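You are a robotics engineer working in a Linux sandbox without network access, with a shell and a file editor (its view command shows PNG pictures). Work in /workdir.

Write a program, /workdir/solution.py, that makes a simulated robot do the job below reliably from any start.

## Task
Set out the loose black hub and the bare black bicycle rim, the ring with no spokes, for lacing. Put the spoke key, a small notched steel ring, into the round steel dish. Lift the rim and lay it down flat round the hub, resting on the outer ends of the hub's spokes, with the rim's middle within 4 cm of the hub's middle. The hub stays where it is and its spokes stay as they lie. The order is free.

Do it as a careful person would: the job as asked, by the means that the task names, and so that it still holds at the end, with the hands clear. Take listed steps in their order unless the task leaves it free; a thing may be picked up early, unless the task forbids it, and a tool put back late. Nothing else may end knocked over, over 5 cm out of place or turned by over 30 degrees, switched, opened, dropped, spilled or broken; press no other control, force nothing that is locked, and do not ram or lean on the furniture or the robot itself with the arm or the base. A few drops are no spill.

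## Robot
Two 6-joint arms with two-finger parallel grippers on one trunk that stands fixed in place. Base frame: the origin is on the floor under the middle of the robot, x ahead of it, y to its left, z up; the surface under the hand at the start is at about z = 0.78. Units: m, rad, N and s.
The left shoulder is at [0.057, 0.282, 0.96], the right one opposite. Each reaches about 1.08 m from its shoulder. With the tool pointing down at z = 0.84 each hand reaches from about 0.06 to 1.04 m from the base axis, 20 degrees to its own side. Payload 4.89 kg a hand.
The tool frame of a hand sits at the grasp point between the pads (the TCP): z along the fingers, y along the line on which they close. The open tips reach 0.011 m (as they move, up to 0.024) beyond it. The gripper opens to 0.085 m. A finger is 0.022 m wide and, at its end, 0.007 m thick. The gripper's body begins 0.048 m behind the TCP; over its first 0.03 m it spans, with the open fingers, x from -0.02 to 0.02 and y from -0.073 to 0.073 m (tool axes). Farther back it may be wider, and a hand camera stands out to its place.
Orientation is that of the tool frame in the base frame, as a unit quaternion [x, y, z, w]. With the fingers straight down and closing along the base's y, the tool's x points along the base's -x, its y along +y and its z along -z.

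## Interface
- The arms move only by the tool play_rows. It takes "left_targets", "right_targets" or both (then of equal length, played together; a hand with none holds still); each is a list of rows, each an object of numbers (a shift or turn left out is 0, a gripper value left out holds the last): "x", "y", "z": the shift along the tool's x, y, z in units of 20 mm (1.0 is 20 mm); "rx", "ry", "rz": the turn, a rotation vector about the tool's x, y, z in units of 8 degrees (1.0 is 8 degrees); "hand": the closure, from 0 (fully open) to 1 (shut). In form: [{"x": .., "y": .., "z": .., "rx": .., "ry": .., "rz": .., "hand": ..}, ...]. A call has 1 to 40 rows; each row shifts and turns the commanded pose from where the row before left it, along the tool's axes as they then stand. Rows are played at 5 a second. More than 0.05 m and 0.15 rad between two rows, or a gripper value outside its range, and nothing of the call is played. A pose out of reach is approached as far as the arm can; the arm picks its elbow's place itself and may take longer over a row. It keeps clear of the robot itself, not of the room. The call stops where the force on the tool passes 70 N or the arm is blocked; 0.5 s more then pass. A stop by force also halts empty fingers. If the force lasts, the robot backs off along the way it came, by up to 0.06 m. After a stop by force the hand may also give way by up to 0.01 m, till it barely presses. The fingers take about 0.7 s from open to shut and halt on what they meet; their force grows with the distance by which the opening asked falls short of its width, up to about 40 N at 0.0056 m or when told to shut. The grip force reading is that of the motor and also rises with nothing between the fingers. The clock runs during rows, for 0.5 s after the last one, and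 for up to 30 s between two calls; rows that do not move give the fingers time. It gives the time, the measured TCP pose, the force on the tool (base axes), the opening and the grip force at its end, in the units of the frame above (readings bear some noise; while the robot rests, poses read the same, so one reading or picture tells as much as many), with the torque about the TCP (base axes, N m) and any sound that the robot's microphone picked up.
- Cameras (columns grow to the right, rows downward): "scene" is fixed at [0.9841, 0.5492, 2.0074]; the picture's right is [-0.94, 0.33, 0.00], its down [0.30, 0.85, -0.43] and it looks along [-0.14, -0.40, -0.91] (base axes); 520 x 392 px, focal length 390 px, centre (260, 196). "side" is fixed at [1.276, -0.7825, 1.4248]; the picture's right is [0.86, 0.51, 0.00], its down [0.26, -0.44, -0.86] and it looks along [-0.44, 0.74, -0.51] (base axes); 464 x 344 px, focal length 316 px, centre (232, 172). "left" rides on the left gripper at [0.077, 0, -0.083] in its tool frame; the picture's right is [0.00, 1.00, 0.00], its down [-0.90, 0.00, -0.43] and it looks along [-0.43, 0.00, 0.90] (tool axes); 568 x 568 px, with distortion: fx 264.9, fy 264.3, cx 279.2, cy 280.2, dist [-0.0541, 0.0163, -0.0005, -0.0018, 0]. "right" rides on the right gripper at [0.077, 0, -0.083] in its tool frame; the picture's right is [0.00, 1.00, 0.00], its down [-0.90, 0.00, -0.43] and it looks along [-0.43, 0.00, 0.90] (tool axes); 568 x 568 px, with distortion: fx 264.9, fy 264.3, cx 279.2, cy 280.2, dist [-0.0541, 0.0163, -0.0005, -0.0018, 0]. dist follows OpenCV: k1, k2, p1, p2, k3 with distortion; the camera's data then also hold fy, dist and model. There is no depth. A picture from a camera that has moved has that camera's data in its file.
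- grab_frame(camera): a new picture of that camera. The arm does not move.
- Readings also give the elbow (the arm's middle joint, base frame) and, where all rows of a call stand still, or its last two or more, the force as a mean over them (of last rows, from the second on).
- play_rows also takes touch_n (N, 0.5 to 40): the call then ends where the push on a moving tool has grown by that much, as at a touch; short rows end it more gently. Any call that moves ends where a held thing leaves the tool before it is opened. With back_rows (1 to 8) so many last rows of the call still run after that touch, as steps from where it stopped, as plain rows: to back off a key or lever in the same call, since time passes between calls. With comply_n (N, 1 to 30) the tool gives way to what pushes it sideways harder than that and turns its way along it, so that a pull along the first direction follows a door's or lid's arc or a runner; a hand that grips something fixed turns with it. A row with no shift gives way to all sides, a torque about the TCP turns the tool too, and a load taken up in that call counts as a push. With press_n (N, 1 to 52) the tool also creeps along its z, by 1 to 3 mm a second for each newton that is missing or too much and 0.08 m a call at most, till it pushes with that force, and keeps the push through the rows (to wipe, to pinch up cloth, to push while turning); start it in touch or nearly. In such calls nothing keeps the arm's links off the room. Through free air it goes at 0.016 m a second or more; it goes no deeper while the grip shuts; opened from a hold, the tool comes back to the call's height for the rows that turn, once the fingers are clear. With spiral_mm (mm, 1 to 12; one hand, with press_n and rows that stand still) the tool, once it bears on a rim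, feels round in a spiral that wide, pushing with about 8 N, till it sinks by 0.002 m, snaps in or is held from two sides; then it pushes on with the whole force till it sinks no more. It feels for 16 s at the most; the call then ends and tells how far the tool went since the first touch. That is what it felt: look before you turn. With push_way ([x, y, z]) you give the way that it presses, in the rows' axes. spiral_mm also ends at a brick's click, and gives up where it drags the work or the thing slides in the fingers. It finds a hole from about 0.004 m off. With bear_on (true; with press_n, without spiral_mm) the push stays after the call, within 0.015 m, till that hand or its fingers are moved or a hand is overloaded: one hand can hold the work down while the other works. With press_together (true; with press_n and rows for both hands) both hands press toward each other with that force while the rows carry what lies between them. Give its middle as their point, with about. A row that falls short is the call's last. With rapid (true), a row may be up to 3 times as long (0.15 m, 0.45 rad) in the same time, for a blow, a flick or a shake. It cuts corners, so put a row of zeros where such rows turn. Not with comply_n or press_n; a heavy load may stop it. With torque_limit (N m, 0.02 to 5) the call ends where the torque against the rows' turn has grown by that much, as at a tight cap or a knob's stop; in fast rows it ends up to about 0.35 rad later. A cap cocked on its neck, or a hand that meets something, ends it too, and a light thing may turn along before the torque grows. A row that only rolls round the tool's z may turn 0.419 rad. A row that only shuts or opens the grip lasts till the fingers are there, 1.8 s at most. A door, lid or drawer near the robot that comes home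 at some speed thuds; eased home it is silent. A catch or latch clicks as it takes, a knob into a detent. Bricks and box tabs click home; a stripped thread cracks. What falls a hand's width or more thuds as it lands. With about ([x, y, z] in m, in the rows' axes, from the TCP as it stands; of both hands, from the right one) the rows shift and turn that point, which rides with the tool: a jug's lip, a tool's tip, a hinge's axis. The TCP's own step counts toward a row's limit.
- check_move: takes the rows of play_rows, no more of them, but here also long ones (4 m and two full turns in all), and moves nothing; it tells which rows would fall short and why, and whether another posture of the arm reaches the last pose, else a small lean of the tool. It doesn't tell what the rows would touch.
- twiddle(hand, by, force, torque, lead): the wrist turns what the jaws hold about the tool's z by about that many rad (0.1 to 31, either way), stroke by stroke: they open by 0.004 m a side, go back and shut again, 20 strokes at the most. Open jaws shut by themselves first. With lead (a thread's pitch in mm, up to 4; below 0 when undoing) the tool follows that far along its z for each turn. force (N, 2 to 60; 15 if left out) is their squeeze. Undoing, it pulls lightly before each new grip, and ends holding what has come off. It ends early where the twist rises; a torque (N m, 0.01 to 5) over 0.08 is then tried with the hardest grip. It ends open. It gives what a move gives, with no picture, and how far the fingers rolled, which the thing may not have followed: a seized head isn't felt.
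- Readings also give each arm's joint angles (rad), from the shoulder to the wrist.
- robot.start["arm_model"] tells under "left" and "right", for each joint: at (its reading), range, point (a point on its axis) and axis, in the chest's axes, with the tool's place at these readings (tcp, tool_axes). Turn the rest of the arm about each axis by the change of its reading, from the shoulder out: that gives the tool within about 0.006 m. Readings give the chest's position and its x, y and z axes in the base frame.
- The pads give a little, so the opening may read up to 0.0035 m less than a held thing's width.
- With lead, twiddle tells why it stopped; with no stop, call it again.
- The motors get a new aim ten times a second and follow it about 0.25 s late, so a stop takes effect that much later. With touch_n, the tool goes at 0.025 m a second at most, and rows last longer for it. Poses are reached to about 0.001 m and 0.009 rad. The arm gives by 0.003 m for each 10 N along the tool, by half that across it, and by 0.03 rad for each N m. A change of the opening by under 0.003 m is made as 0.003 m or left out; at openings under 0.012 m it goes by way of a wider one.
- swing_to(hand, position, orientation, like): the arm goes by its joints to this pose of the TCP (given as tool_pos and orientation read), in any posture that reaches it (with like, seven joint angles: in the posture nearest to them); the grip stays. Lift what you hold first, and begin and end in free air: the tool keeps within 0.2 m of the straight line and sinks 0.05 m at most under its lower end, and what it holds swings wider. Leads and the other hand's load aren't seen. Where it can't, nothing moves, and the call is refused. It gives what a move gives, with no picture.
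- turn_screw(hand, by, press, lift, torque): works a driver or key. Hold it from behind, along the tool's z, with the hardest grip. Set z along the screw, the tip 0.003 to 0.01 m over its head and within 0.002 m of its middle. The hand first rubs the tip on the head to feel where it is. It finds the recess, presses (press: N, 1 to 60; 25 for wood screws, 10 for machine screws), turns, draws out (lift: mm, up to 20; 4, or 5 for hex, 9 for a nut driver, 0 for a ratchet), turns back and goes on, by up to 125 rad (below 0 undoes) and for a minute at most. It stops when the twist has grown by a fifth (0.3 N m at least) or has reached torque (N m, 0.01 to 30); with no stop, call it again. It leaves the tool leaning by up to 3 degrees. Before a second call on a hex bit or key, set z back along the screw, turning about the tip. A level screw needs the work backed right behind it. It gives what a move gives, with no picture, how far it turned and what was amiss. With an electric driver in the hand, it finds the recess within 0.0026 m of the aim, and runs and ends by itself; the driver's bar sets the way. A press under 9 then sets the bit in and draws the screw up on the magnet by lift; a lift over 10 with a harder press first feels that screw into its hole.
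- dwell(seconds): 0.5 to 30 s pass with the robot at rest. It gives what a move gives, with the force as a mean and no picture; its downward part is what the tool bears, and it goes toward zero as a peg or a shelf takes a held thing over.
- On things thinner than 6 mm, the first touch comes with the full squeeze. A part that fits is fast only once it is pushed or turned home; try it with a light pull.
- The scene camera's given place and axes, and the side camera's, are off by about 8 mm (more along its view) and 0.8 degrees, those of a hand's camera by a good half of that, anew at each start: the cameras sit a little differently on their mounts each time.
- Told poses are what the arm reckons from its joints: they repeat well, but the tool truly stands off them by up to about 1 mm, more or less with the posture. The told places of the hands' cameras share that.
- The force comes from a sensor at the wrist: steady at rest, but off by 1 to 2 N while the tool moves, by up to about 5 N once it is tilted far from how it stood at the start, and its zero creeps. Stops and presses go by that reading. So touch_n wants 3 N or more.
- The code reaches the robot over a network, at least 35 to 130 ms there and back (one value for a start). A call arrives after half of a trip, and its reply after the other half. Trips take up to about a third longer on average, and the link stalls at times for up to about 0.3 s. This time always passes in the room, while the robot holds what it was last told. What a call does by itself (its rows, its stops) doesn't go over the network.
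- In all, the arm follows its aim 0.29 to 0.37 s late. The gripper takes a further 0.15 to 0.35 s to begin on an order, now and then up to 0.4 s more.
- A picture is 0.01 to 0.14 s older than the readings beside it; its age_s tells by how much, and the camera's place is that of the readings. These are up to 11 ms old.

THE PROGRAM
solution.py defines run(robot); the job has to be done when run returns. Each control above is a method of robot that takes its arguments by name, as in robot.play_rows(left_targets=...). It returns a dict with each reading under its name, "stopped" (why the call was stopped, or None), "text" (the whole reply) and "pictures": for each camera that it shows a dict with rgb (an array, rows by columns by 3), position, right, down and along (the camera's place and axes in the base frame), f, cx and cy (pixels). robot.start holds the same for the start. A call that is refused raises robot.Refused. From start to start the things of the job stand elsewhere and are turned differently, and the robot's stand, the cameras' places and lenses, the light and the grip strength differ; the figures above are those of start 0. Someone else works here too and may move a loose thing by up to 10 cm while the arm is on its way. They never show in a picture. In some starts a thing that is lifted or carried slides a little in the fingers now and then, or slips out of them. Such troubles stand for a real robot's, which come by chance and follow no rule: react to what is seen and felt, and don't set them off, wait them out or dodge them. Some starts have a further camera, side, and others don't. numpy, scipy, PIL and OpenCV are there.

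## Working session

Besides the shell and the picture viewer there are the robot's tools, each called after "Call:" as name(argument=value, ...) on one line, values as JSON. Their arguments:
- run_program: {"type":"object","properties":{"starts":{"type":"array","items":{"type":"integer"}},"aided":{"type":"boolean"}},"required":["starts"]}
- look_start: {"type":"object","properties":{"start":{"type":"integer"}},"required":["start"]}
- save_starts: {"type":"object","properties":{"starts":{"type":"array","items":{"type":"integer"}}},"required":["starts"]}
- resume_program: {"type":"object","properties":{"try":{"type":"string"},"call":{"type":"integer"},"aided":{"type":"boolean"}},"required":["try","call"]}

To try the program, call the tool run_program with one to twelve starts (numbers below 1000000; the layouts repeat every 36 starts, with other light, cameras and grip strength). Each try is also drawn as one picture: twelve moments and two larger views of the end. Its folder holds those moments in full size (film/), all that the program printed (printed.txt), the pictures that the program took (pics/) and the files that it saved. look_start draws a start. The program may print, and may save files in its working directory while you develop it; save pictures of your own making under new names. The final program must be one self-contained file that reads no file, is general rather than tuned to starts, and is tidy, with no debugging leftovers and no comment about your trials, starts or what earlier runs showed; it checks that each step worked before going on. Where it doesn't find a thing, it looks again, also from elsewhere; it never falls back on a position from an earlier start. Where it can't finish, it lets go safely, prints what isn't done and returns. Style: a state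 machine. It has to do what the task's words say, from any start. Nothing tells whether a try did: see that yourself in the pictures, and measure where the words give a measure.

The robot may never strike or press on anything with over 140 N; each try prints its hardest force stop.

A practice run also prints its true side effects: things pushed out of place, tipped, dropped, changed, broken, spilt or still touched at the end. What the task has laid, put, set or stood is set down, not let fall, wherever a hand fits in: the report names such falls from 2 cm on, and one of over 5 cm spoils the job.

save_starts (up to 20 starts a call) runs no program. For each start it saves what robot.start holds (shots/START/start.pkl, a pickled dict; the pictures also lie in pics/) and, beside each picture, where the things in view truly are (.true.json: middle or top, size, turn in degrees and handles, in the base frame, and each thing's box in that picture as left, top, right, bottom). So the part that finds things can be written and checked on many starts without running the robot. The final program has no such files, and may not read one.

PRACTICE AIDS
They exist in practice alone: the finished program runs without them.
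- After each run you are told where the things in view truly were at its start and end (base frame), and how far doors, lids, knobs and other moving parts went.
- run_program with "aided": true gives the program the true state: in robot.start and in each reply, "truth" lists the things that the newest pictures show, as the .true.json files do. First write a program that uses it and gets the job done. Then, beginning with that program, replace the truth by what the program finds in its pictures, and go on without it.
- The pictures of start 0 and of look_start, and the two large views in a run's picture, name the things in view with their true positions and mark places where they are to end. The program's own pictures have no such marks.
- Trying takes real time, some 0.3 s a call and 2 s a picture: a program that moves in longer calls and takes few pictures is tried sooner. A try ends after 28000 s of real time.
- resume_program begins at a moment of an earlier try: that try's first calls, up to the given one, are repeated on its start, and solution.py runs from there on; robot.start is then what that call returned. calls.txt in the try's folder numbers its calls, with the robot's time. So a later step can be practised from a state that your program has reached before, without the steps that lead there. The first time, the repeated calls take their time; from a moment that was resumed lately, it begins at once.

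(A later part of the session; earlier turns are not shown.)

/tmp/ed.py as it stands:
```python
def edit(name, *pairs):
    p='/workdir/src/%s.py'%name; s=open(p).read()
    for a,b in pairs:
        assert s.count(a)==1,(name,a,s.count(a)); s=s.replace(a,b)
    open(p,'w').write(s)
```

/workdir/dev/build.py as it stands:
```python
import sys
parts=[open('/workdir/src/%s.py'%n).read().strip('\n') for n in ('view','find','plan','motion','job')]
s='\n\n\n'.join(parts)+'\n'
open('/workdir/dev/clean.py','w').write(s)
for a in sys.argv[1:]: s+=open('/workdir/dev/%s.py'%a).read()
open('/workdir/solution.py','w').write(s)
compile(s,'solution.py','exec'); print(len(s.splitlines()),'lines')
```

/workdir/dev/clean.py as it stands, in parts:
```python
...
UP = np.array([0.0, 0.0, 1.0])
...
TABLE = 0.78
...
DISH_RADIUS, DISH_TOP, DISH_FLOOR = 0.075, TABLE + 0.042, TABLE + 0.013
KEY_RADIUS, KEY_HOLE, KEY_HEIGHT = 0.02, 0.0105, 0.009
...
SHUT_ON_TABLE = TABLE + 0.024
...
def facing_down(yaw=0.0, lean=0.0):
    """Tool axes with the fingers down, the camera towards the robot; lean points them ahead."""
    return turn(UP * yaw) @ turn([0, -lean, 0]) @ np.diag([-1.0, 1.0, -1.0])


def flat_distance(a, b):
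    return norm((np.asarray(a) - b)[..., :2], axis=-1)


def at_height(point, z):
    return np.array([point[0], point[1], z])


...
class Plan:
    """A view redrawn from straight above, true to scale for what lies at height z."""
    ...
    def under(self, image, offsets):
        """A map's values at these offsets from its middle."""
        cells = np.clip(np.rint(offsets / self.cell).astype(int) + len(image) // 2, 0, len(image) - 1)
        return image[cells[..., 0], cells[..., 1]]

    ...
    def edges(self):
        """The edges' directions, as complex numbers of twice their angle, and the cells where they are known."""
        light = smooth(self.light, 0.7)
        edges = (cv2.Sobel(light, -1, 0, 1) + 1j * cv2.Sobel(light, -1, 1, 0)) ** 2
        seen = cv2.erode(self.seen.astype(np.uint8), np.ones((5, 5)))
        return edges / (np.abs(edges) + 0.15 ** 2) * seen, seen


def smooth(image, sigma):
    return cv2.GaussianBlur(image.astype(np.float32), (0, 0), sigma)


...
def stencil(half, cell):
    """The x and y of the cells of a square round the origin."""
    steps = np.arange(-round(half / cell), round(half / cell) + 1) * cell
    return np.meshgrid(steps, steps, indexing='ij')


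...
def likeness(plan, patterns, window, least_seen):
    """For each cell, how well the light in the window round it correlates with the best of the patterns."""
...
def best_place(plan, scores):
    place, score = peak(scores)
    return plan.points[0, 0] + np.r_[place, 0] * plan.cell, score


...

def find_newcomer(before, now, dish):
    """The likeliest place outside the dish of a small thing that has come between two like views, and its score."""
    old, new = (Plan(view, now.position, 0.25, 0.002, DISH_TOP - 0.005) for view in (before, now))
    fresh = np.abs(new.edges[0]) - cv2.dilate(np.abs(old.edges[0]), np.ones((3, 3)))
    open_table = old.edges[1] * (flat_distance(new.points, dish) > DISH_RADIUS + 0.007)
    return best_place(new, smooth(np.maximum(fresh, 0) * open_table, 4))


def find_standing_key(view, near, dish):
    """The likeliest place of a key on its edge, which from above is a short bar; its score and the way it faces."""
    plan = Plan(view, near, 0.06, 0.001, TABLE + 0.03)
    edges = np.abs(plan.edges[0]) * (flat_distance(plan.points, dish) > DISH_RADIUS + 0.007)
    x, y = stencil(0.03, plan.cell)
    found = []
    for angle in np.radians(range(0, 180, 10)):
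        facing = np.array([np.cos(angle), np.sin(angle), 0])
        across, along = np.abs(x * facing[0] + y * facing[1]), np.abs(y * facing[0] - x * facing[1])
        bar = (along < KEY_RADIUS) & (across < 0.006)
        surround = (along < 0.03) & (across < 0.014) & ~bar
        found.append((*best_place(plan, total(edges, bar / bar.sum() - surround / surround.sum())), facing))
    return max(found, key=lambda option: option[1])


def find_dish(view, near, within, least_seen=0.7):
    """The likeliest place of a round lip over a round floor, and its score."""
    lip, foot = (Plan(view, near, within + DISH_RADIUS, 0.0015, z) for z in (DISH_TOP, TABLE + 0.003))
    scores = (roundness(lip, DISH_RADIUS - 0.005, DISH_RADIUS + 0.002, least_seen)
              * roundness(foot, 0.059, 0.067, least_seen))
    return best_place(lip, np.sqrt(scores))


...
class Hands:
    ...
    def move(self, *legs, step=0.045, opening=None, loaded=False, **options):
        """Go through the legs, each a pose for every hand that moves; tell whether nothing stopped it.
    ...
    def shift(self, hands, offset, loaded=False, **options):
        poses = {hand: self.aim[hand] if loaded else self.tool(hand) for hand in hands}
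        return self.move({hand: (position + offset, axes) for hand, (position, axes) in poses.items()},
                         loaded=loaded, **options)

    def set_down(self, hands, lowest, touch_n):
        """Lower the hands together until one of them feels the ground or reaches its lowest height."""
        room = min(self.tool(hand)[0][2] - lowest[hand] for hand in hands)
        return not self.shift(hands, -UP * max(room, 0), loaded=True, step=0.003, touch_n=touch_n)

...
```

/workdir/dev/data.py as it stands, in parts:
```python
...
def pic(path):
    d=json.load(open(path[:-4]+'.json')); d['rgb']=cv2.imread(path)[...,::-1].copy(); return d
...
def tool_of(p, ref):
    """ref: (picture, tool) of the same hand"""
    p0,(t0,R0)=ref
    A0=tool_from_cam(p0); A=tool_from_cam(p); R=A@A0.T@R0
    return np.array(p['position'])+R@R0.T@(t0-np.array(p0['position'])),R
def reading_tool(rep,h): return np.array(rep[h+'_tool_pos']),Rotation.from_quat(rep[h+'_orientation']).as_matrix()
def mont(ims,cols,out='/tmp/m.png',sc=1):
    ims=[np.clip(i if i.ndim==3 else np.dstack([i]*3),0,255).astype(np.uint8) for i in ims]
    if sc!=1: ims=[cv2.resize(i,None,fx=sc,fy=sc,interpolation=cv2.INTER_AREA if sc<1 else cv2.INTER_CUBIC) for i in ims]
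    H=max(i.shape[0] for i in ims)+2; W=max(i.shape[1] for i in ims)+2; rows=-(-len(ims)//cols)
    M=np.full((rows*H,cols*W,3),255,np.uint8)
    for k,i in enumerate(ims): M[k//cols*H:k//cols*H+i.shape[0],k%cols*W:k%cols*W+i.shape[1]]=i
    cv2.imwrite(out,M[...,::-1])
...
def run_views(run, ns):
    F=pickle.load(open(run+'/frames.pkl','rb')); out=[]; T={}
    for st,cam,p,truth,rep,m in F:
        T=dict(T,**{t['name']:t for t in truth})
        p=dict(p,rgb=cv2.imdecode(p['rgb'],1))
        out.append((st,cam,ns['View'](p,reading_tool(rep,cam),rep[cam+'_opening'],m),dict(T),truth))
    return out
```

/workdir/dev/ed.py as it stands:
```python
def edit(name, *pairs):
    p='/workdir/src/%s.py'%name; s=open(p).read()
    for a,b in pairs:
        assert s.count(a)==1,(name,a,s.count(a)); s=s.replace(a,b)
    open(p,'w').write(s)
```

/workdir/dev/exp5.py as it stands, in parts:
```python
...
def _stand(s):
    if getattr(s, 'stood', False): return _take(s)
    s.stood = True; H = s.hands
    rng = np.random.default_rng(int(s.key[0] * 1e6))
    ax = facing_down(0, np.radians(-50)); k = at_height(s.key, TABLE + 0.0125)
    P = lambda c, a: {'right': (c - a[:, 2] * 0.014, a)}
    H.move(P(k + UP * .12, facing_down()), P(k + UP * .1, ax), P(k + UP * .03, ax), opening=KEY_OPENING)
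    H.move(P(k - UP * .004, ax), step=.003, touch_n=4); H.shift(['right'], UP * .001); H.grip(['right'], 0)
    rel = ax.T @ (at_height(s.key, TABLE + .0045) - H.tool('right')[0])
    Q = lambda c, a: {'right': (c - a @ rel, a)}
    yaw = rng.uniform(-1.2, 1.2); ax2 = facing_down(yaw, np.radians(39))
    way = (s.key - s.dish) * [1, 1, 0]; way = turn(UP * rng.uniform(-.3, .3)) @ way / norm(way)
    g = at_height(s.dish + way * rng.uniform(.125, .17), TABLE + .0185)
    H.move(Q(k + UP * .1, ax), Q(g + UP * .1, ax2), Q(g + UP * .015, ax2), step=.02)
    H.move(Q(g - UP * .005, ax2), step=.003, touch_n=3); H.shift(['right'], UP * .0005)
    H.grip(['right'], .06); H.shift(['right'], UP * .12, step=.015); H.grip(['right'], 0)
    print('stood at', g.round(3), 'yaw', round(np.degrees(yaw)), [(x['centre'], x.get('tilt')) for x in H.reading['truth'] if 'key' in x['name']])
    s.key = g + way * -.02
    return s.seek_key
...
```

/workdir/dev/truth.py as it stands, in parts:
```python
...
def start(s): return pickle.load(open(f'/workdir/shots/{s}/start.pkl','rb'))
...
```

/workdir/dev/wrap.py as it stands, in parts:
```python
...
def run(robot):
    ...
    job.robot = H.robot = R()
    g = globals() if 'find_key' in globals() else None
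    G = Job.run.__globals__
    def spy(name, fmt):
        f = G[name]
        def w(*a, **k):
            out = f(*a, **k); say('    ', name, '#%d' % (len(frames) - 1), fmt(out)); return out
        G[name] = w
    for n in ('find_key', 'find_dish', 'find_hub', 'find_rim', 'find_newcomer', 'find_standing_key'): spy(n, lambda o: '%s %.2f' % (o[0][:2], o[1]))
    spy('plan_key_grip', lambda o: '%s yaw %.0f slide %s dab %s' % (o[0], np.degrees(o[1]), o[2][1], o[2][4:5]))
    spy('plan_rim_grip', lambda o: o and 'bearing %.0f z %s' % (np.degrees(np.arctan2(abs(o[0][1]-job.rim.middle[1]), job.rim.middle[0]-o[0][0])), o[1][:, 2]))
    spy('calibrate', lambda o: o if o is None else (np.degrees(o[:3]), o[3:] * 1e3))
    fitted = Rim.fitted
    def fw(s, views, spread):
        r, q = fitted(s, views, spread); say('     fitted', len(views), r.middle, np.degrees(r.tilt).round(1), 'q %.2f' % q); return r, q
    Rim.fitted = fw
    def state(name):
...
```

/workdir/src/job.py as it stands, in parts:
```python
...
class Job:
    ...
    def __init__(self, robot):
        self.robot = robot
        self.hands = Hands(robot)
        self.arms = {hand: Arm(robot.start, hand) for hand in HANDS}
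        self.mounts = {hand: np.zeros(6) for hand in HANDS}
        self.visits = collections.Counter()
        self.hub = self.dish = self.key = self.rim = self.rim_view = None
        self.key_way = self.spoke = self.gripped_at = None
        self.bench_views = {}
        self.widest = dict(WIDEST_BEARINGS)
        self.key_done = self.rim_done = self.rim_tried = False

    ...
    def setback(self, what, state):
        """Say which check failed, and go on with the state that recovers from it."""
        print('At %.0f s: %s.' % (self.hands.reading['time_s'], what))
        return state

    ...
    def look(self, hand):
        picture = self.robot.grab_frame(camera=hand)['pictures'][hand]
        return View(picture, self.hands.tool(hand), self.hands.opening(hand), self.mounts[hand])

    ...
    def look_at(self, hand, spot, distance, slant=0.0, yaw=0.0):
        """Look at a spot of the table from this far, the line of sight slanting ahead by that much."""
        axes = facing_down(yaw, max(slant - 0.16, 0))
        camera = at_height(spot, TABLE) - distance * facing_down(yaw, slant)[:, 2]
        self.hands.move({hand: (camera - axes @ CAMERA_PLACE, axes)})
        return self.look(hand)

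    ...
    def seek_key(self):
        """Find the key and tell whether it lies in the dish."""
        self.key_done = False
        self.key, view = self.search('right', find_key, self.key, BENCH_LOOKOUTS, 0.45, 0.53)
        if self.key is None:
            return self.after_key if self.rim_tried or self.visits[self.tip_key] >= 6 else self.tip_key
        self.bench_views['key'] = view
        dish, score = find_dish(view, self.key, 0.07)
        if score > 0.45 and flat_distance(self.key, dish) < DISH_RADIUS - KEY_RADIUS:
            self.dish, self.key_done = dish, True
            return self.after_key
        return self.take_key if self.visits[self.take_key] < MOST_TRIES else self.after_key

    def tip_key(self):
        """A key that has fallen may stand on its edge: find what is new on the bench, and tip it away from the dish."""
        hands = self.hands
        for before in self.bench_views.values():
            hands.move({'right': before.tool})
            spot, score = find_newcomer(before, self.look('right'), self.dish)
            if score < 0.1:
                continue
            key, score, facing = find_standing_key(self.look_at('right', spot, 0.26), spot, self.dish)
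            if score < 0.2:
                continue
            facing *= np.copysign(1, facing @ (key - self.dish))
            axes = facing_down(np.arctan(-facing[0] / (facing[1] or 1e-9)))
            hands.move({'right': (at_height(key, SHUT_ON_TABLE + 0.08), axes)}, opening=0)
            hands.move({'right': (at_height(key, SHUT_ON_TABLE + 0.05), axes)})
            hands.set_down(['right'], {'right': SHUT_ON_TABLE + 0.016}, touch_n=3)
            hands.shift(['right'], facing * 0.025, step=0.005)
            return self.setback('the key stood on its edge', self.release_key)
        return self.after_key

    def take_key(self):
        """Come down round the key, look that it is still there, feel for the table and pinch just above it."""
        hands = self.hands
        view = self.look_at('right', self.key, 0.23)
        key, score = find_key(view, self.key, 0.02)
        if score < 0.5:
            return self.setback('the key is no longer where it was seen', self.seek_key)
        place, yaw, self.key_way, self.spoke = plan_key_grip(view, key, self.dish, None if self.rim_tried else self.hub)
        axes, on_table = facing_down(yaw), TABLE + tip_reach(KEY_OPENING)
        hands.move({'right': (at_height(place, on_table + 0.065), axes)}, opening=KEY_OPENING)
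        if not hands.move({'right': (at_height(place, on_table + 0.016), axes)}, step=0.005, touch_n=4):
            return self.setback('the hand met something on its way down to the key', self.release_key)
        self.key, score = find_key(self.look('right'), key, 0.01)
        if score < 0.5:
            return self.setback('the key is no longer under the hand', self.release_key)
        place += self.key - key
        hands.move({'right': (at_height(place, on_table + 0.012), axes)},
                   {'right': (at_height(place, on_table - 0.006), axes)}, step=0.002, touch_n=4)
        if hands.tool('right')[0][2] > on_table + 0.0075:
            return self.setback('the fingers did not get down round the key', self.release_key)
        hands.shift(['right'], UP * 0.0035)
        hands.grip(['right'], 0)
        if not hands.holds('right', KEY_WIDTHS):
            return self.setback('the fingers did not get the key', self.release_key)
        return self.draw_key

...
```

```bash
cd /workdir && for s in 1 22 32; do echo == $s; grep -n "tip_key\|newcomer\|standing\|TRUE\|play" runs/026_start$s/log.txt | head -32 | cut -c1-200; done; cat > /tmp/t5.py <<'E'
import sys; sys.path.insert(0,'/workdir/dev')
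from data import *
ns={}; exec(open('/workdir/dev/clean.py').read(),ns)
ims=[]
for run in sys.argv[1:]:
    V=run_views(run,ns); n=0
    for i,(st,cam,v,T,truth) in enumerate(V):
        if st=='tip_key' and n<2:
            n+=1; k=np.array(T['spoke key']['centre'])
            ims.append(ns['Plan'](v,k,.25 if n==1 else .06,.001 if n==1 else .00024,.817).rgb)
mont(ims,2,sc=.8)
E
python3 /tmp/t5.py runs/026_start1 runs/026_start22 runs/026_start32
```

```text
== 1
15:    play 36.5 stopped in row 12 (right hand): the force on the tool changed  ('r', [0.3962, -0.0656, 0.8011], [-1.2, 0.1, 3.1], 0.0563, 0.3)
16:      TRUE spoke key [ 0.385 -0.066  0.785] -> [ 0.355 -0.063  0.813] tilt 89
17:      TRUE spoke key [ 0.355 -0.063  0.813] -> [ 0.354 -0.063  0.801] tilt 89
18:    play 47.3 stopped in row 7 (right hand): the force on the tool changed b ('r', [0.3358, -0.0594, 0.8127], [1.3, -0.3, -0.5], 0.0416, 37.9)
19:      TRUE spoke key [ 0.354 -0.063  0.801] -> [ 0.354 -0.058  0.8  ] tilt 90
38:tip_key 99.1
39:    play 103.6  ('r', [0.4543, -0.2132, 0.9957], [0.0, 0.2, 0.1], 0.0, 27.7)
40:     find_newcomer #31 [ 0.355 -0.058] 0.51
41:    play 105.2  ('r', [0.4316, -0.0583, 0.9573], [0.4, 0.3, 0.0], 0.0, 27.4)
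42:     find_standing_key #32 [ 0.304 -0.018] 0.57
43:    play 108.6  ('r', [0.3043, -0.0175, 0.885], [0.8, -0.1, -0.2], 0.0, 28.6)
44:    play 109.5  ('r', [0.3047, -0.0171, 0.854], [0.2, -0.1, 0.1], 0.0, 27.9)
45:    play 112.7  ('r', [0.3048, -0.0179, 0.8202], [0.0, 0.0, 0.4], 0.0, 27.5)
46:    play 114.7  ('r', [0.2793, -0.0178, 0.8202], [0.1, -0.1, 0.1], 0.0, 27.8)
65:tip_key 165.8
66:    play 170.1  ('r', [0.4551, -0.214, 0.9958], [0.1, 0.1, 0.2], 0.0, 27.1)
67:     find_newcomer #49 [ 0.355 -0.058] 0.51
68:    play 172.7  ('r', [0.4319, -0.0583, 0.9572], [0.0, -0.1, -0.1], 0.0, 27.3)
69:     find_standing_key #50 [ 0.304 -0.017] 0.57
70:    play 176.0  ('r', [0.3048, -0.0177, 0.8843], [0.2, -0.3, -0.3], 0.0, 27.9)
71:    play 177.0  ('r', [0.3044, -0.0175, 0.8542], [-0.1, -0.3, 0.5], 0.0, 27.8)
72:    play 180.2  ('r', [0.3039, -0.0173, 0.8212], [0.1, 0.2, 0.2], 0.0, 27.6)
73:    play 182.1  ('r', [0.2784, -0.0176, 0.821], [0.5, 0.5, 0.0], 0.0, 28.1)
92:tip_key 228.8
93:    play 233.2  ('r', [0.4551, -0.2141, 0.9967], [0.0, 0.3, -0.1], 0.0, 28.0)
94:     find_newcomer #67 [ 0.355 -0.058] 0.52
95:    play 235.0  ('r', [0.4321, -0.0574, 0.9578], [-0.1, -0.5, 0.0], 0.0, 27.7)
96:     find_standing_key #68 [ 0.304 -0.017] 0.57
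97:    play 238.4  ('r', [0.3047, -0.0169, 0.8841], [0.6, 0.1, 0.1], 0.0, 27.6)
98:    play 239.4  ('r', [0.3048, -0.0168, 0.8539], [0.1, 0.2, 0.2], 0.0, 28.1)
99:    play 242.6  ('r', [0.3045, -0.0167, 0.8206], [-0.3, -0.2, 0.5], 0.0, 28.0)
100:    play 244.5  ('r', [0.2796, -0.017, 0.8205], [0.5, -0.1, 0.2], 0.0, 27.8)
== 22
14:    play 36.2 stopped in row 12 (right hand): the force on the tool changed  ('r', [0.3709, 0.0805, 0.8007], [0.2, -1.6, 2.1], 0.0564, 0.4)
15:      TRUE spoke key [0.36  0.081 0.784] -> [ 0.402 -0.074  0.813] tilt 89
16:      TRUE spoke key [ 0.402 -0.074  0.813] -> [ 0.402 -0.074  0.801] tilt 90
17:    play 46.8 stopped in row 7 (right hand): the force on the tool changed b ('r', [0.3842, -0.0707, 0.8116], [0.2, 0.9, -0.5], 0.0413, 23.0)
35:tip_key 100.9
36:    play 104.6  ('r', [0.4979, -0.2205, 0.9968], [0.6, 0.3, -0.2], 0.0, 18.5)
37:     find_newcomer #29 [ 0.405 -0.075] 0.50
38:    play 106.3  ('r', [0.4823, -0.0757, 0.9566], [-0.1, -0.2, -0.6], 0.0, 18.9)
39:     find_standing_key #30 [ 0.395 -0.075] 0.37
40:    play 109.7  ('r', [0.3963, -0.0747, 0.8844], [0.6, -0.1, 0.0], 0.0, 19.2)
41:    play 110.7  ('r', [0.3955, -0.0745, 0.8535], [1.0, 0.0, 0.2], 0.0, 19.0)
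42:    play 112.5 stopped in row 6 (right hand): the force on the tool changed b ('r', [0.3955, -0.0745, 0.8432], [0.3, 0.2, 0.7], 0.0, 18.8)
43:    play 115.4  ('r', [0.3697, -0.0736, 0.8432], [0.4, 0.6, 0.0], 0.0, 18.9)
62:tip_key 163.9
63:    play 167.4  ('r', [0.4982, -0.221, 0.9973], [0.3, 0.0, -0.1], 0.0, 18.3)
64:     find_newcomer #47 [ 0.404 -0.075] 0.50
65:    play 169.2  ('r', [0.4814, -0.075, 0.9568], [0.6, -0.1, 0.1], 0.0, 19.1)
66:     find_standing_key #48 [ 0.395 -0.074] 0.35
67:    play 172.5  ('r', [0.3951, -0.0746, 0.8841], [0.6, -0.4, 0.2], 0.0, 19.6)
68:    play 173.5  ('r', [0.3947, -0.0743, 0.8534], [0.7, -0.1, 0.2], 0.0, 19.1)
69:    play 175.4 stopped in row 6 (right hand): the force on the tool changed b ('r', [0.3947, -0.0742, 0.8436], [-0.2, 0.1, 0.9], 0.0, 19.4)
70:    play 177.4  ('r', [0.3691, -0.0743, 0.8433], [0.9, 0.1, 0.0], 0.0, 18.7)
89:tip_key 222.2
90:    play 225.8  ('r', [0.4975, -0.2215, 0.9966], [1.0, -0.4, -0.4], 0.0, 19.2)
91:     find_newcomer #65 [ 0.405 -0.075] 0.50
92:    play 227.6  ('r', [0.4818, -0.0743, 0.9573], [0.5, -0.1, 0.1], 0.0, 18.7)
93:     find_standing_key #66 [ 0.395 -0.074] 0.36
94:    play 230.9  ('r', [0.3947, -0.0735, 0.8843], [0.3, 0.0, -0.1], 0.0, 19.6)
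95:    play 231.9  ('r', [0.395, -0.0741, 0.8541], [0.5, -0.2, 0.2], 0.0, 19.2)
96:    play 233.8 stopped in row 6 (right hand): the force on the tool changed b ('r', [0.3954, -0.0737, 0.8435], [0.1, -0.2, 0.9], 0.0, 19.2)
97:    play 235.8  ('r', [0.3698, -0.0743, 0.8434], [0.0, -0.5, -0.2], 0.0, 19.2)
116:tip_key 283.4
== 32
15:    play 36.5 stopped in row 12 (right hand): the force on the tool changed  ('r', [0.4671, 0.0821, 0.8011], [0.9, 1.4, 0.8], 0.0565, 0.1)
16:      TRUE spoke key [0.455 0.083 0.785] -> [ 0.486 -0.063  0.81 ] tilt 89
17:      TRUE spoke key [ 0.486 -0.063  0.81 ] -> [ 0.486 -0.063  0.801] tilt 90
18:    play 47.8 stopped in row 6 (right hand): the force on the tool changed b ('r', [0.4726, -0.0508, 0.8135], [0.4, -0.9, 1.8], 0.0421, 39.5)
19:      TRUE spoke key [ 0.486 -0.063  0.802] -> [ 0.482 -0.066  0.8  ] tilt 90
37:tip_key 99.1
38:    play 103.1  ('r', [0.5647, -0.2056, 0.997], [0.2, 0.1, 0.1], 0.0, 25.9)
39:     find_newcomer #30 [ 0.485 -0.078] 0.53
40:    play 105.3  ('r', [0.5618, -0.0794, 0.9575], [-0.1, 0.3, 0.0], 0.0, 26.0)
41:     find_standing_key #31 [ 0.491 -0.069] 0.35
42:    play 108.9  ('r', [0.4909, -0.0682, 0.8846], [0.3, 0.2, 0.1], 0.0, 26.1)
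43:    play 109.8  ('r', [0.4907, -0.0681, 0.8539], [0.0, -0.1, 0.5], 0.0, 26.1)
44:    play 111.5 stopped in row 6 (right hand): the force on the tool changed b ('r', [0.491, -0.0679, 0.8436], [0.2, 0.2, 1.2], 0.0, 25.8)
45:      TRUE spoke key [ 0.482 -0.066  0.8  ] -> [ 0.47  -0.064  0.8  ] tilt 120
46:    play 113.4  ('r', [0.4654, -0.063, 0.8441], [-0.4, 0.6, 2.6], 0.0, 29.8)
48:      TRUE spoke key [ 0.47  -0.064  0.8  ] -> [ 0.462 -0.049  0.784] tilt 180
55:      TRUE spoke key [ 0.46  -0.048  0.785] -> [ 0.389 -0.033  0.784] tilt 180
66:    play 138.1 stopped in row 12 (right hand): the force on the tool changed  ('r', [0.3897, -0.0329, 0.7998], [0.0, 0.5, 1.7], 0.0565, 0.1)
68:    play 142.3  ('r', [0.3899, -0.033, 0.805], [0.4, 0.3, -0.5], 0.0421, 40.8)
70:      TRUE spoke key [ 0.389 -0.033  0.786] -> [ 0.483 -0.206  0.842] tilt 180
71:    play 145.2  ('r', [0.4839, -0.2063, 0.8607], [0.2, 0.5, -0.8], 0.0421, 40.3)
74:      TRUE spoke key [ 0.483 -0.206  0.842] -> [ 0.484 -0.205  0.809] tilt 180
76:      TRUE spoke key [ 0.484 -0.205  0.809] -> [ 0.485 -0.205  0.799] tilt 180
77:    play 148.7 stopped in row 6 (right hand): the force on the tool changed b ('r', [0.4853, -0.2053, 0.8169], [0.4, 0.3, 0.6], 0.0421, 39.6)
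```

View /tmp/m.png

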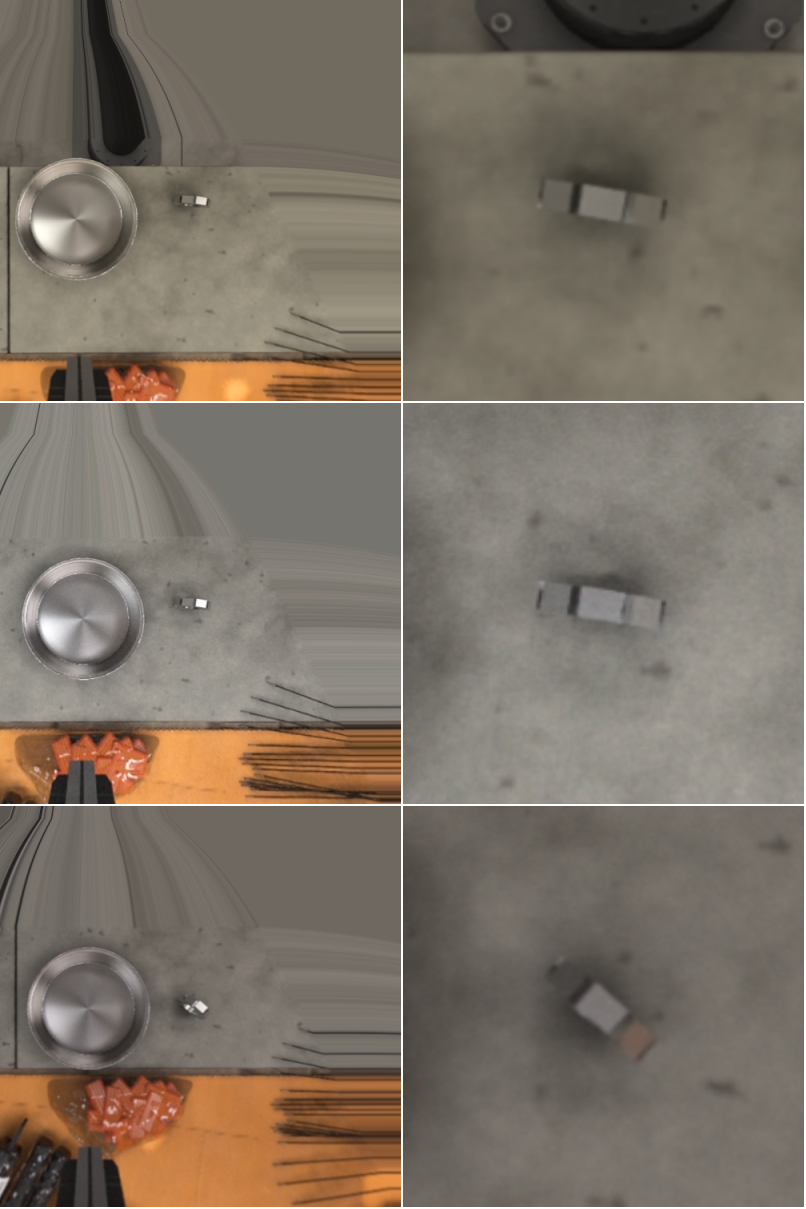

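```bash
cd /workdir && cat > /tmp/edit7.py <<'E'
import sys; sys.path.insert(0,'/workdir/dev')
from ed import edit
s=open('/workdir/src/find.py').read()
old=s[s.index('def find_newcomer'):s.index('def find_dish')]
edit('find',(old,'''def find_newcomer(before, now, dish):
    """The likeliest place outside the dish of a small thing that has come between two like views, and its score."""
    old, new = (Plan(view, now.position, 0.25, 0.002, DISH_TOP - 0.005) for view in (before, now))
    open_table = old.edges[1] * (flat_distance(new.points, dish) > DISH_RADIUS + 0.007)
    fresh = new.edges[0] * (1 - cv2.dilate(np.abs(old.edges[0]), np.ones((3, 3)))) * open_table
    straight = np.hypot(smooth(fresh.real, 4), smooth(fresh.imag, 4))
    return best_place(new, smooth(np.abs(fresh), 4) - straight)


def find_standing_key(view, near):
    """The likeliest place of the bright top facet of a key on its edge, its score and the way that the key faces."""
    plan = Plan(view, near, 0.035, 0.0005, TABLE + 2 * KEY_RADIUS)
    x, y = stencil(0.012, plan.cell)
    found = []
    for angle in np.radians(range(0, 180, 10)):
        facing = np.array([np.cos(angle), np.sin(angle), 0])
        across, along = np.abs(x * facing[0] + y * facing[1]), np.abs(y * facing[0] - x * facing[1])
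        facet, window = ((across < KEY_HEIGHT / 2 + edge) & (along < 0.0065 + edge) for edge in (0, 0.003))
        found.append((*best_place(plan, likeness(plan, [facet], window, 0.95)), facing))
    return max(found, key=lambda option: option[1])


'''))
E
python3 /tmp/edit7.py; python3 dev/build.py exp5 wrap; cat > /tmp/t6.py <<'E'
import sys; sys.path.insert(0,'/workdir/dev')
from data import *
ns={}; exec(open('/workdir/dev/clean.py').read(),ns)
for run in ['runs/026_start1','runs/026_start22','runs/026_start32']:
    V=run_views(run,ns); n=0
    before=[v for st,cam,v,T,tr in V if st=='seek_dish'][-1]
    for i,(st,cam,v,T,truth) in enumerate(V):
        if st=='tip_key' and n<2:
            n+=1; k=np.array(T['spoke key']['centre']); d=np.array(T['steel parts dish']['centre'])
            if n==1:
                o=ns['find_newcomer'](before,v,d); print(run,k,'newcomer',o)
                v2=[x[2] for x in V if x[0]=='seek_key' and np.linalg.norm(x[2].position-before.position)<.01]
            else:
                print('   standing',ns['find_standing_key'](v,o[0]))
                print('   false',[round(float(ns['find_standing_key'](v,k+dd)[1]),2) for dd in ([.06,0,0],[-.06,0,0],[0,.06,0],[0,-.06,0],[.06,.06,0],[.12,.12,0],[.12,0,0])])
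st=pickle.load(open('/workdir/shots/0/start.pkl','rb'))
ref=(st['pictures']['right'],reading_tool(st,'right'))
def view(f,op=.085,m=np.zeros(6)):
    p=pic(f); return ns['View'](p,tool_of(p,ref),op,m)
R='/workdir/runs/021_start142/pics/%03d_right.png'
m=ns['calibrate']([view(R%i) for i in (3,6,10,13)])
dish=np.array([.389,-.191,.822])
print('142: key at .389 -.097')
for a,b in ((23,105),(21,105),(23,103),(87,103)): print(a,b,ns['find_newcomer'](view(R%a,.085,m),view(R%b,.056,m),dish))
print('no newcomer', ns['find_newcomer'](view(R%21,.085,m),view(R%23,.085,m),dish), ns['find_newcomer'](view(R%103,.056,m),view(R%105,.056,m),dish))
for b in (103,105): print(ns['find_standing_key'](view(R%b,.056,m),np.array([.39,-.1,0])))
f=sorted(glob.glob('/workdir/runs/025_start142/pics/*_right.png')); 
for g in f:
    p=pic(g)
    if np.linalg.norm(np.array(p['position'])-view(R%23).position+0*m[:3])<.004: print('drifted spoke only',g[-14:],ns['find_newcomer'](view(R%23,.085,m),view(g,.056,m),dish))
E
python3 /tmp/t6.py
```

```text
1063 lines
runs/026_start1 [ 0.354 -0.058  0.8  ] newcomer (array([ 0.354 , -0.0554,  0.817 ]), np.float32(0.5255029))
   standing (array([ 0.3549, -0.0584,  0.82  ]), np.float32(0.8183237), array([-0.9848,  0.1736,  0.    ]))
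   false [0.43, 0.55, 0.45, 0.47, 0.33, 0.42, 0.36]
runs/026_start22 [ 0.402 -0.073  0.8  ] newcomer (array([ 0.4013, -0.0759,  0.817 ]), np.float32(0.47377422))
   standing (array([ 0.4025, -0.0736,  0.82  ]), np.float32(0.7494865), array([-0.9848,  0.1736,  0.    ]))
   false [0.42, 0.4, 0.39, 0.53, 0.46, 0.54, 0.34]
runs/026_start32 [ 0.482 -0.066  0.8  ] newcomer (array([ 0.4762, -0.0885,  0.817 ]), np.float32(0.50112176))
   standing (array([ 0.4828, -0.0666,  0.82  ]), np.float32(0.89741606), array([-0.766 ,  0.6428,  0.    ]))
   false [0.48, 0.44, 0.38, 0.42, 0.43, 0.58, 0.57]
142: key at .389 -.097
23 105 (array([0.458 , 0.0548, 0.817 ]), np.float32(0.18445566))
21 105 (array([0.4541, 0.063 , 0.817 ]), np.float32(0.1836168))
23 103 (array([0.4546, 0.0587, 0.817 ]), np.float32(0.19103564))
87 103 (array([ 0.3063, -0.1578,  0.817 ]), np.float32(0.25473198))
no newcomer (array([0.2854, 0.071 , 0.817 ]), np.float32(0.15203735)) (array([0.3968, 0.0848, 0.817 ]), np.float32(0.14971139))
(array([ 0.3879, -0.0974,  0.82  ]), np.float32(0.7553901), array([0.1736, 0.9848, 0.    ]))
(array([ 0.3881, -0.0972,  0.82  ]), np.float32(0.79675645), array([0., 1., 0.]))
drifted spoke only /109_right.png (array([ 0.347 , -0.3809,  0.817 ]), np.float32(0.4241217))
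drifted spoke only /122_right.png (array([ 0.3464, -0.383 ,  0.817 ]), np.float32(0.4077578))
```

```bash
cd /workdir && cat > /tmp/t7.py <<'E'
exec(open('/tmp/t6.py').read().split('for run in')[0])
Plan,smooth,fd=ns['Plan'],ns['smooth'],ns['flat_distance']
st=pickle.load(open('/workdir/shots/0/start.pkl','rb'))
ref=(st['pictures']['right'],reading_tool(st,'right'))
def view(f,op=.085,m=np.zeros(6)):
    p=pic(f); return ns['View'](p,tool_of(p,ref),op,m)
R='/workdir/runs/021_start142/pics/%03d_right.png'
m=ns['calibrate']([view(R%i) for i in (3,6,10,13)])
cases=[(view(R%23,.085,m),view(R%105,.056,m),np.array([.389,-.191,.822]),np.array([.389,-.097,.8])),(view(R%87,.056,m),view(R%103,.056,m),np.array([.389,-.191,.822]),np.array([.389,-.097,.8]))]
for run in ['runs/026_start1','runs/026_start22','runs/026_start32']:
    V=run_views(run,ns); before=[v for st,cam,v,T,tr in V if st=='seek_dish'][-1]
    st_,cam,v,T,truth=[x for x in V if x[0]=='tip_key'][0]
    cases.append((before,v,np.array(T['steel parts dish']['centre']),np.array(T['spoke key']['centre'])))
ims=[]
for before,now,dish,key in cases:
    old,new=(Plan(v,now.position,.25,.002,.817) for v in (before,now))
    ot=old.edges[1]*(fd(new.points,dish)>.082)
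    fresh=np.maximum(np.abs(new.edges[0])-cv2.dilate(np.abs(old.edges[0]),np.ones((3,3))),0)*ot
    a=smooth(fresh,4); 
    x,y=ns['stencil'](.05,.002); r=np.hypot(x,y)
    ring=cv2.dilate(a,((r>.045)&(r<.05)).astype(np.uint8))
    b=a-ring
    print(key,'plain',ns['best_place'](new,a),'alone',ns['best_place'](new,b), 'at key', new.under(a,(key-now.position)[:2]))
    ims+=[old.rgb,new.rgb,a*400,b*400]
mont(ims,4)
E
python3 /tmp/t7.py
```

```text
[ 0.389 -0.097  0.8  ] plain (array([0.486 , 0.0879, 0.817 ]), np.float32(0.4391311)) alone (array([0.4841, 0.0856, 0.817 ]), np.float32(0.28253672)) at key 0.118922174
[ 0.389 -0.097  0.8  ] plain (array([ 0.2965, -0.145 ,  0.817 ]), np.float32(0.54764336)) alone (array([ 0.295 , -0.1442,  0.817 ]), np.float32(0.43968603)) at key 0.098058216
[ 0.354 -0.058  0.8  ] plain (array([ 0.3551, -0.0582,  0.817 ]), np.float32(0.5128613)) alone (array([ 0.3495, -0.0699,  0.817 ]), np.float32(0.3428716)) at key 0.5126293
[ 0.402 -0.073  0.8  ] plain (array([ 0.4048, -0.0752,  0.817 ]), np.float32(0.5015824)) alone (array([ 0.4049, -0.0793,  0.817 ]), np.float32(0.4070469)) at key 0.4845301
[ 0.482 -0.066  0.8  ] plain (array([ 0.4848, -0.0778,  0.817 ]), np.float32(0.5337805)) alone (array([ 0.4824, -0.0842,  0.817 ]), np.float32(0.45840228)) at key 0.50174654
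```

View /tmp/m.png

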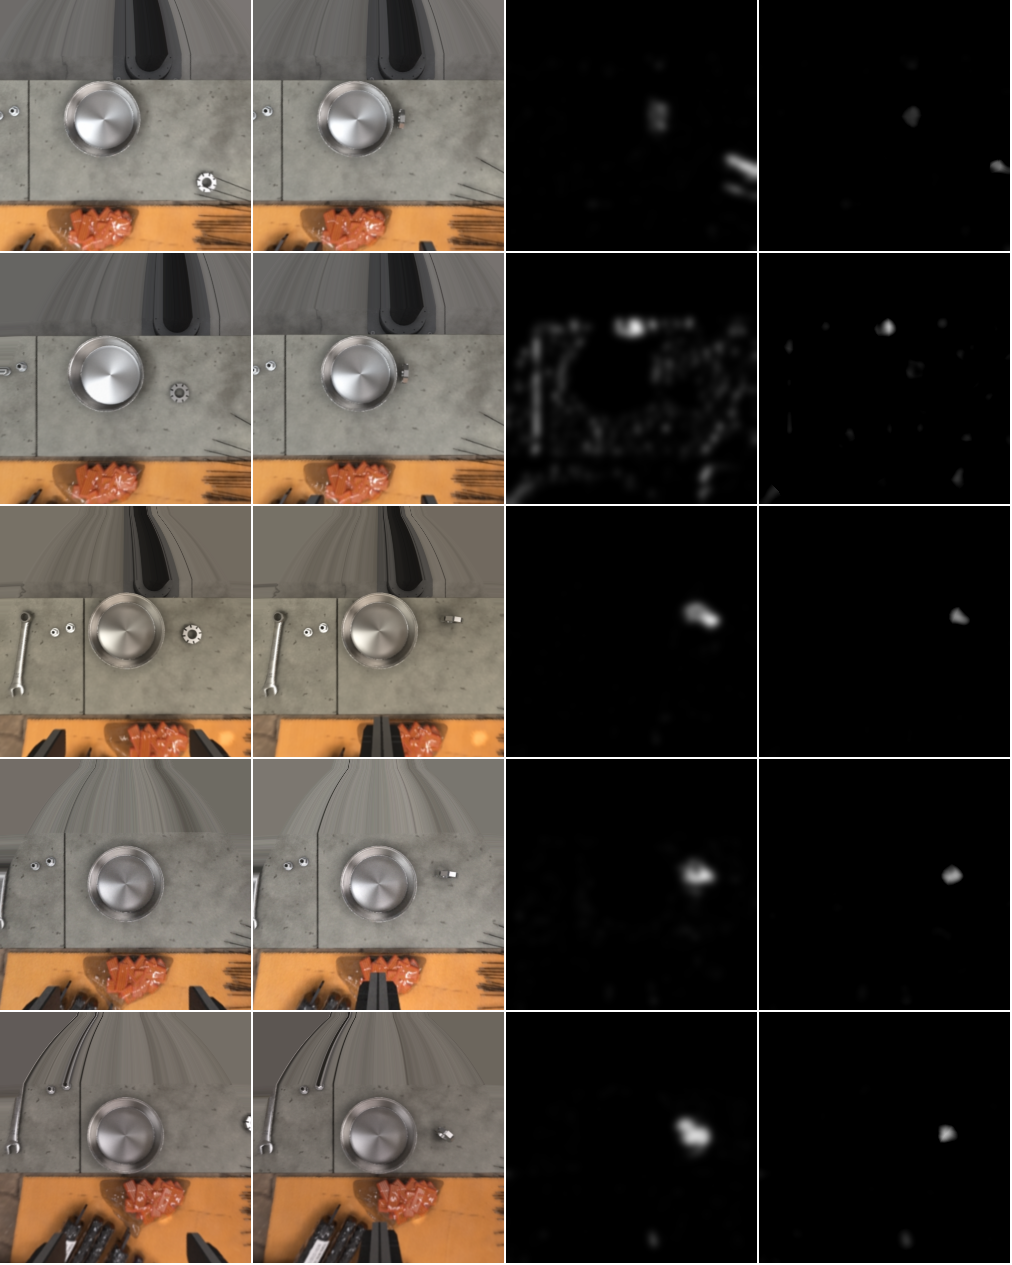

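```bash
cd /workdir && cat > /tmp/edit8.py <<'E'
import sys; sys.path.insert(0,'/workdir/dev')
from ed import edit
s=open('/workdir/src/find.py').read()
old=s[s.index('def find_newcomer'):s.index('def find_standing_key')]
edit('find',(old,'''def changed_spots(before, now, dish):
    """The places outside the dish where a view shows outlines that an earlier one from the same pose did not."""
    old, new = (Plan(view, now.position, 0.25, 0.002, DISH_TOP - 0.005) for view in (before, now))
    fresh = np.abs(new.edges[0]) - cv2.dilate(np.abs(old.edges[0]), np.ones((3, 3)))
    scores = smooth(np.maximum(fresh, 0) * old.edges[1] * (flat_distance(new.points, dish) > DISH_RADIUS + 0.007), 4)
    while scores.max() > 0.07:
        spot, _ = best_place(new, scores)
        yield spot
        scores[flat_distance(new.points, spot) < 0.04] = 0


'''))
s=open('/workdir/src/job.py').read()
old=s[s.index('    def tip_key'):s.index('    def take_key')]
edit('job',(old,'''    def seek_standing_key(self):
        """A key that has fallen may stand on its edge: look closely at what is new on the bench."""
        for before in self.bench_views.values():
            self.hands.move({'right': before.tool})
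            for spot in itertools.islice(changed_spots(before, self.look('right'), self.dish), 6):
                self.key, score, self.key_facing = find_standing_key(self.look_at('right', spot, 0.26), spot)
                if score > 0.65:
                    return self.setback('the key stands on its edge', self.tip_key)
        self.key = None
        return self.after_key

    def tip_key(self):
        """Put the shut fingers on top of the standing key and draw it over, away from the dish."""
        hands = self.hands
        facing = self.key_facing * np.copysign(1, self.key_facing @ (self.key - self.dish))
        axes = facing_down(np.arctan2(facing[1], facing[0]) % np.pi - np.pi / 2)
        hands.move(*({'right': (at_height(self.key, SHUT_ON_TABLE + rise), axes)} for rise in (0.08, 0.05)), opening=0)
        hands.set_down(['right'], {'right': SHUT_ON_TABLE + 0.02}, touch_n=3)
        hands.shift(['right'], facing * 0.03 - UP * 0.006, step=0.005)
        return self.release_key

'''),
('''            return self.after_key if self.rim_tried or self.visits[self.tip_key] >= 6 else self.tip_key
''','''            return self.after_key if self.rim_tried or self.visits[self.tip_key] >= 6 else self.seek_standing_key
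'''),
('self.key_way = self.spoke = self.gripped_at = None','self.key_way = self.key_facing = self.spoke = self.gripped_at = None'))
E
python3 /tmp/edit8.py; sed -i "s/'find_newcomer', //" dev/wrap.py; python3 - <<'E'
p='/workdir/dev/exp5.py'; s=open(p).read()
s=s.replace("yaw = rng.uniform(-1.2, 1.2)","yaw = rng.uniform(-1.57, 1.57)")
open(p,'w').write(s)
E
python3 dev/build.py exp5 wrap
```

```text
1066 lines
```

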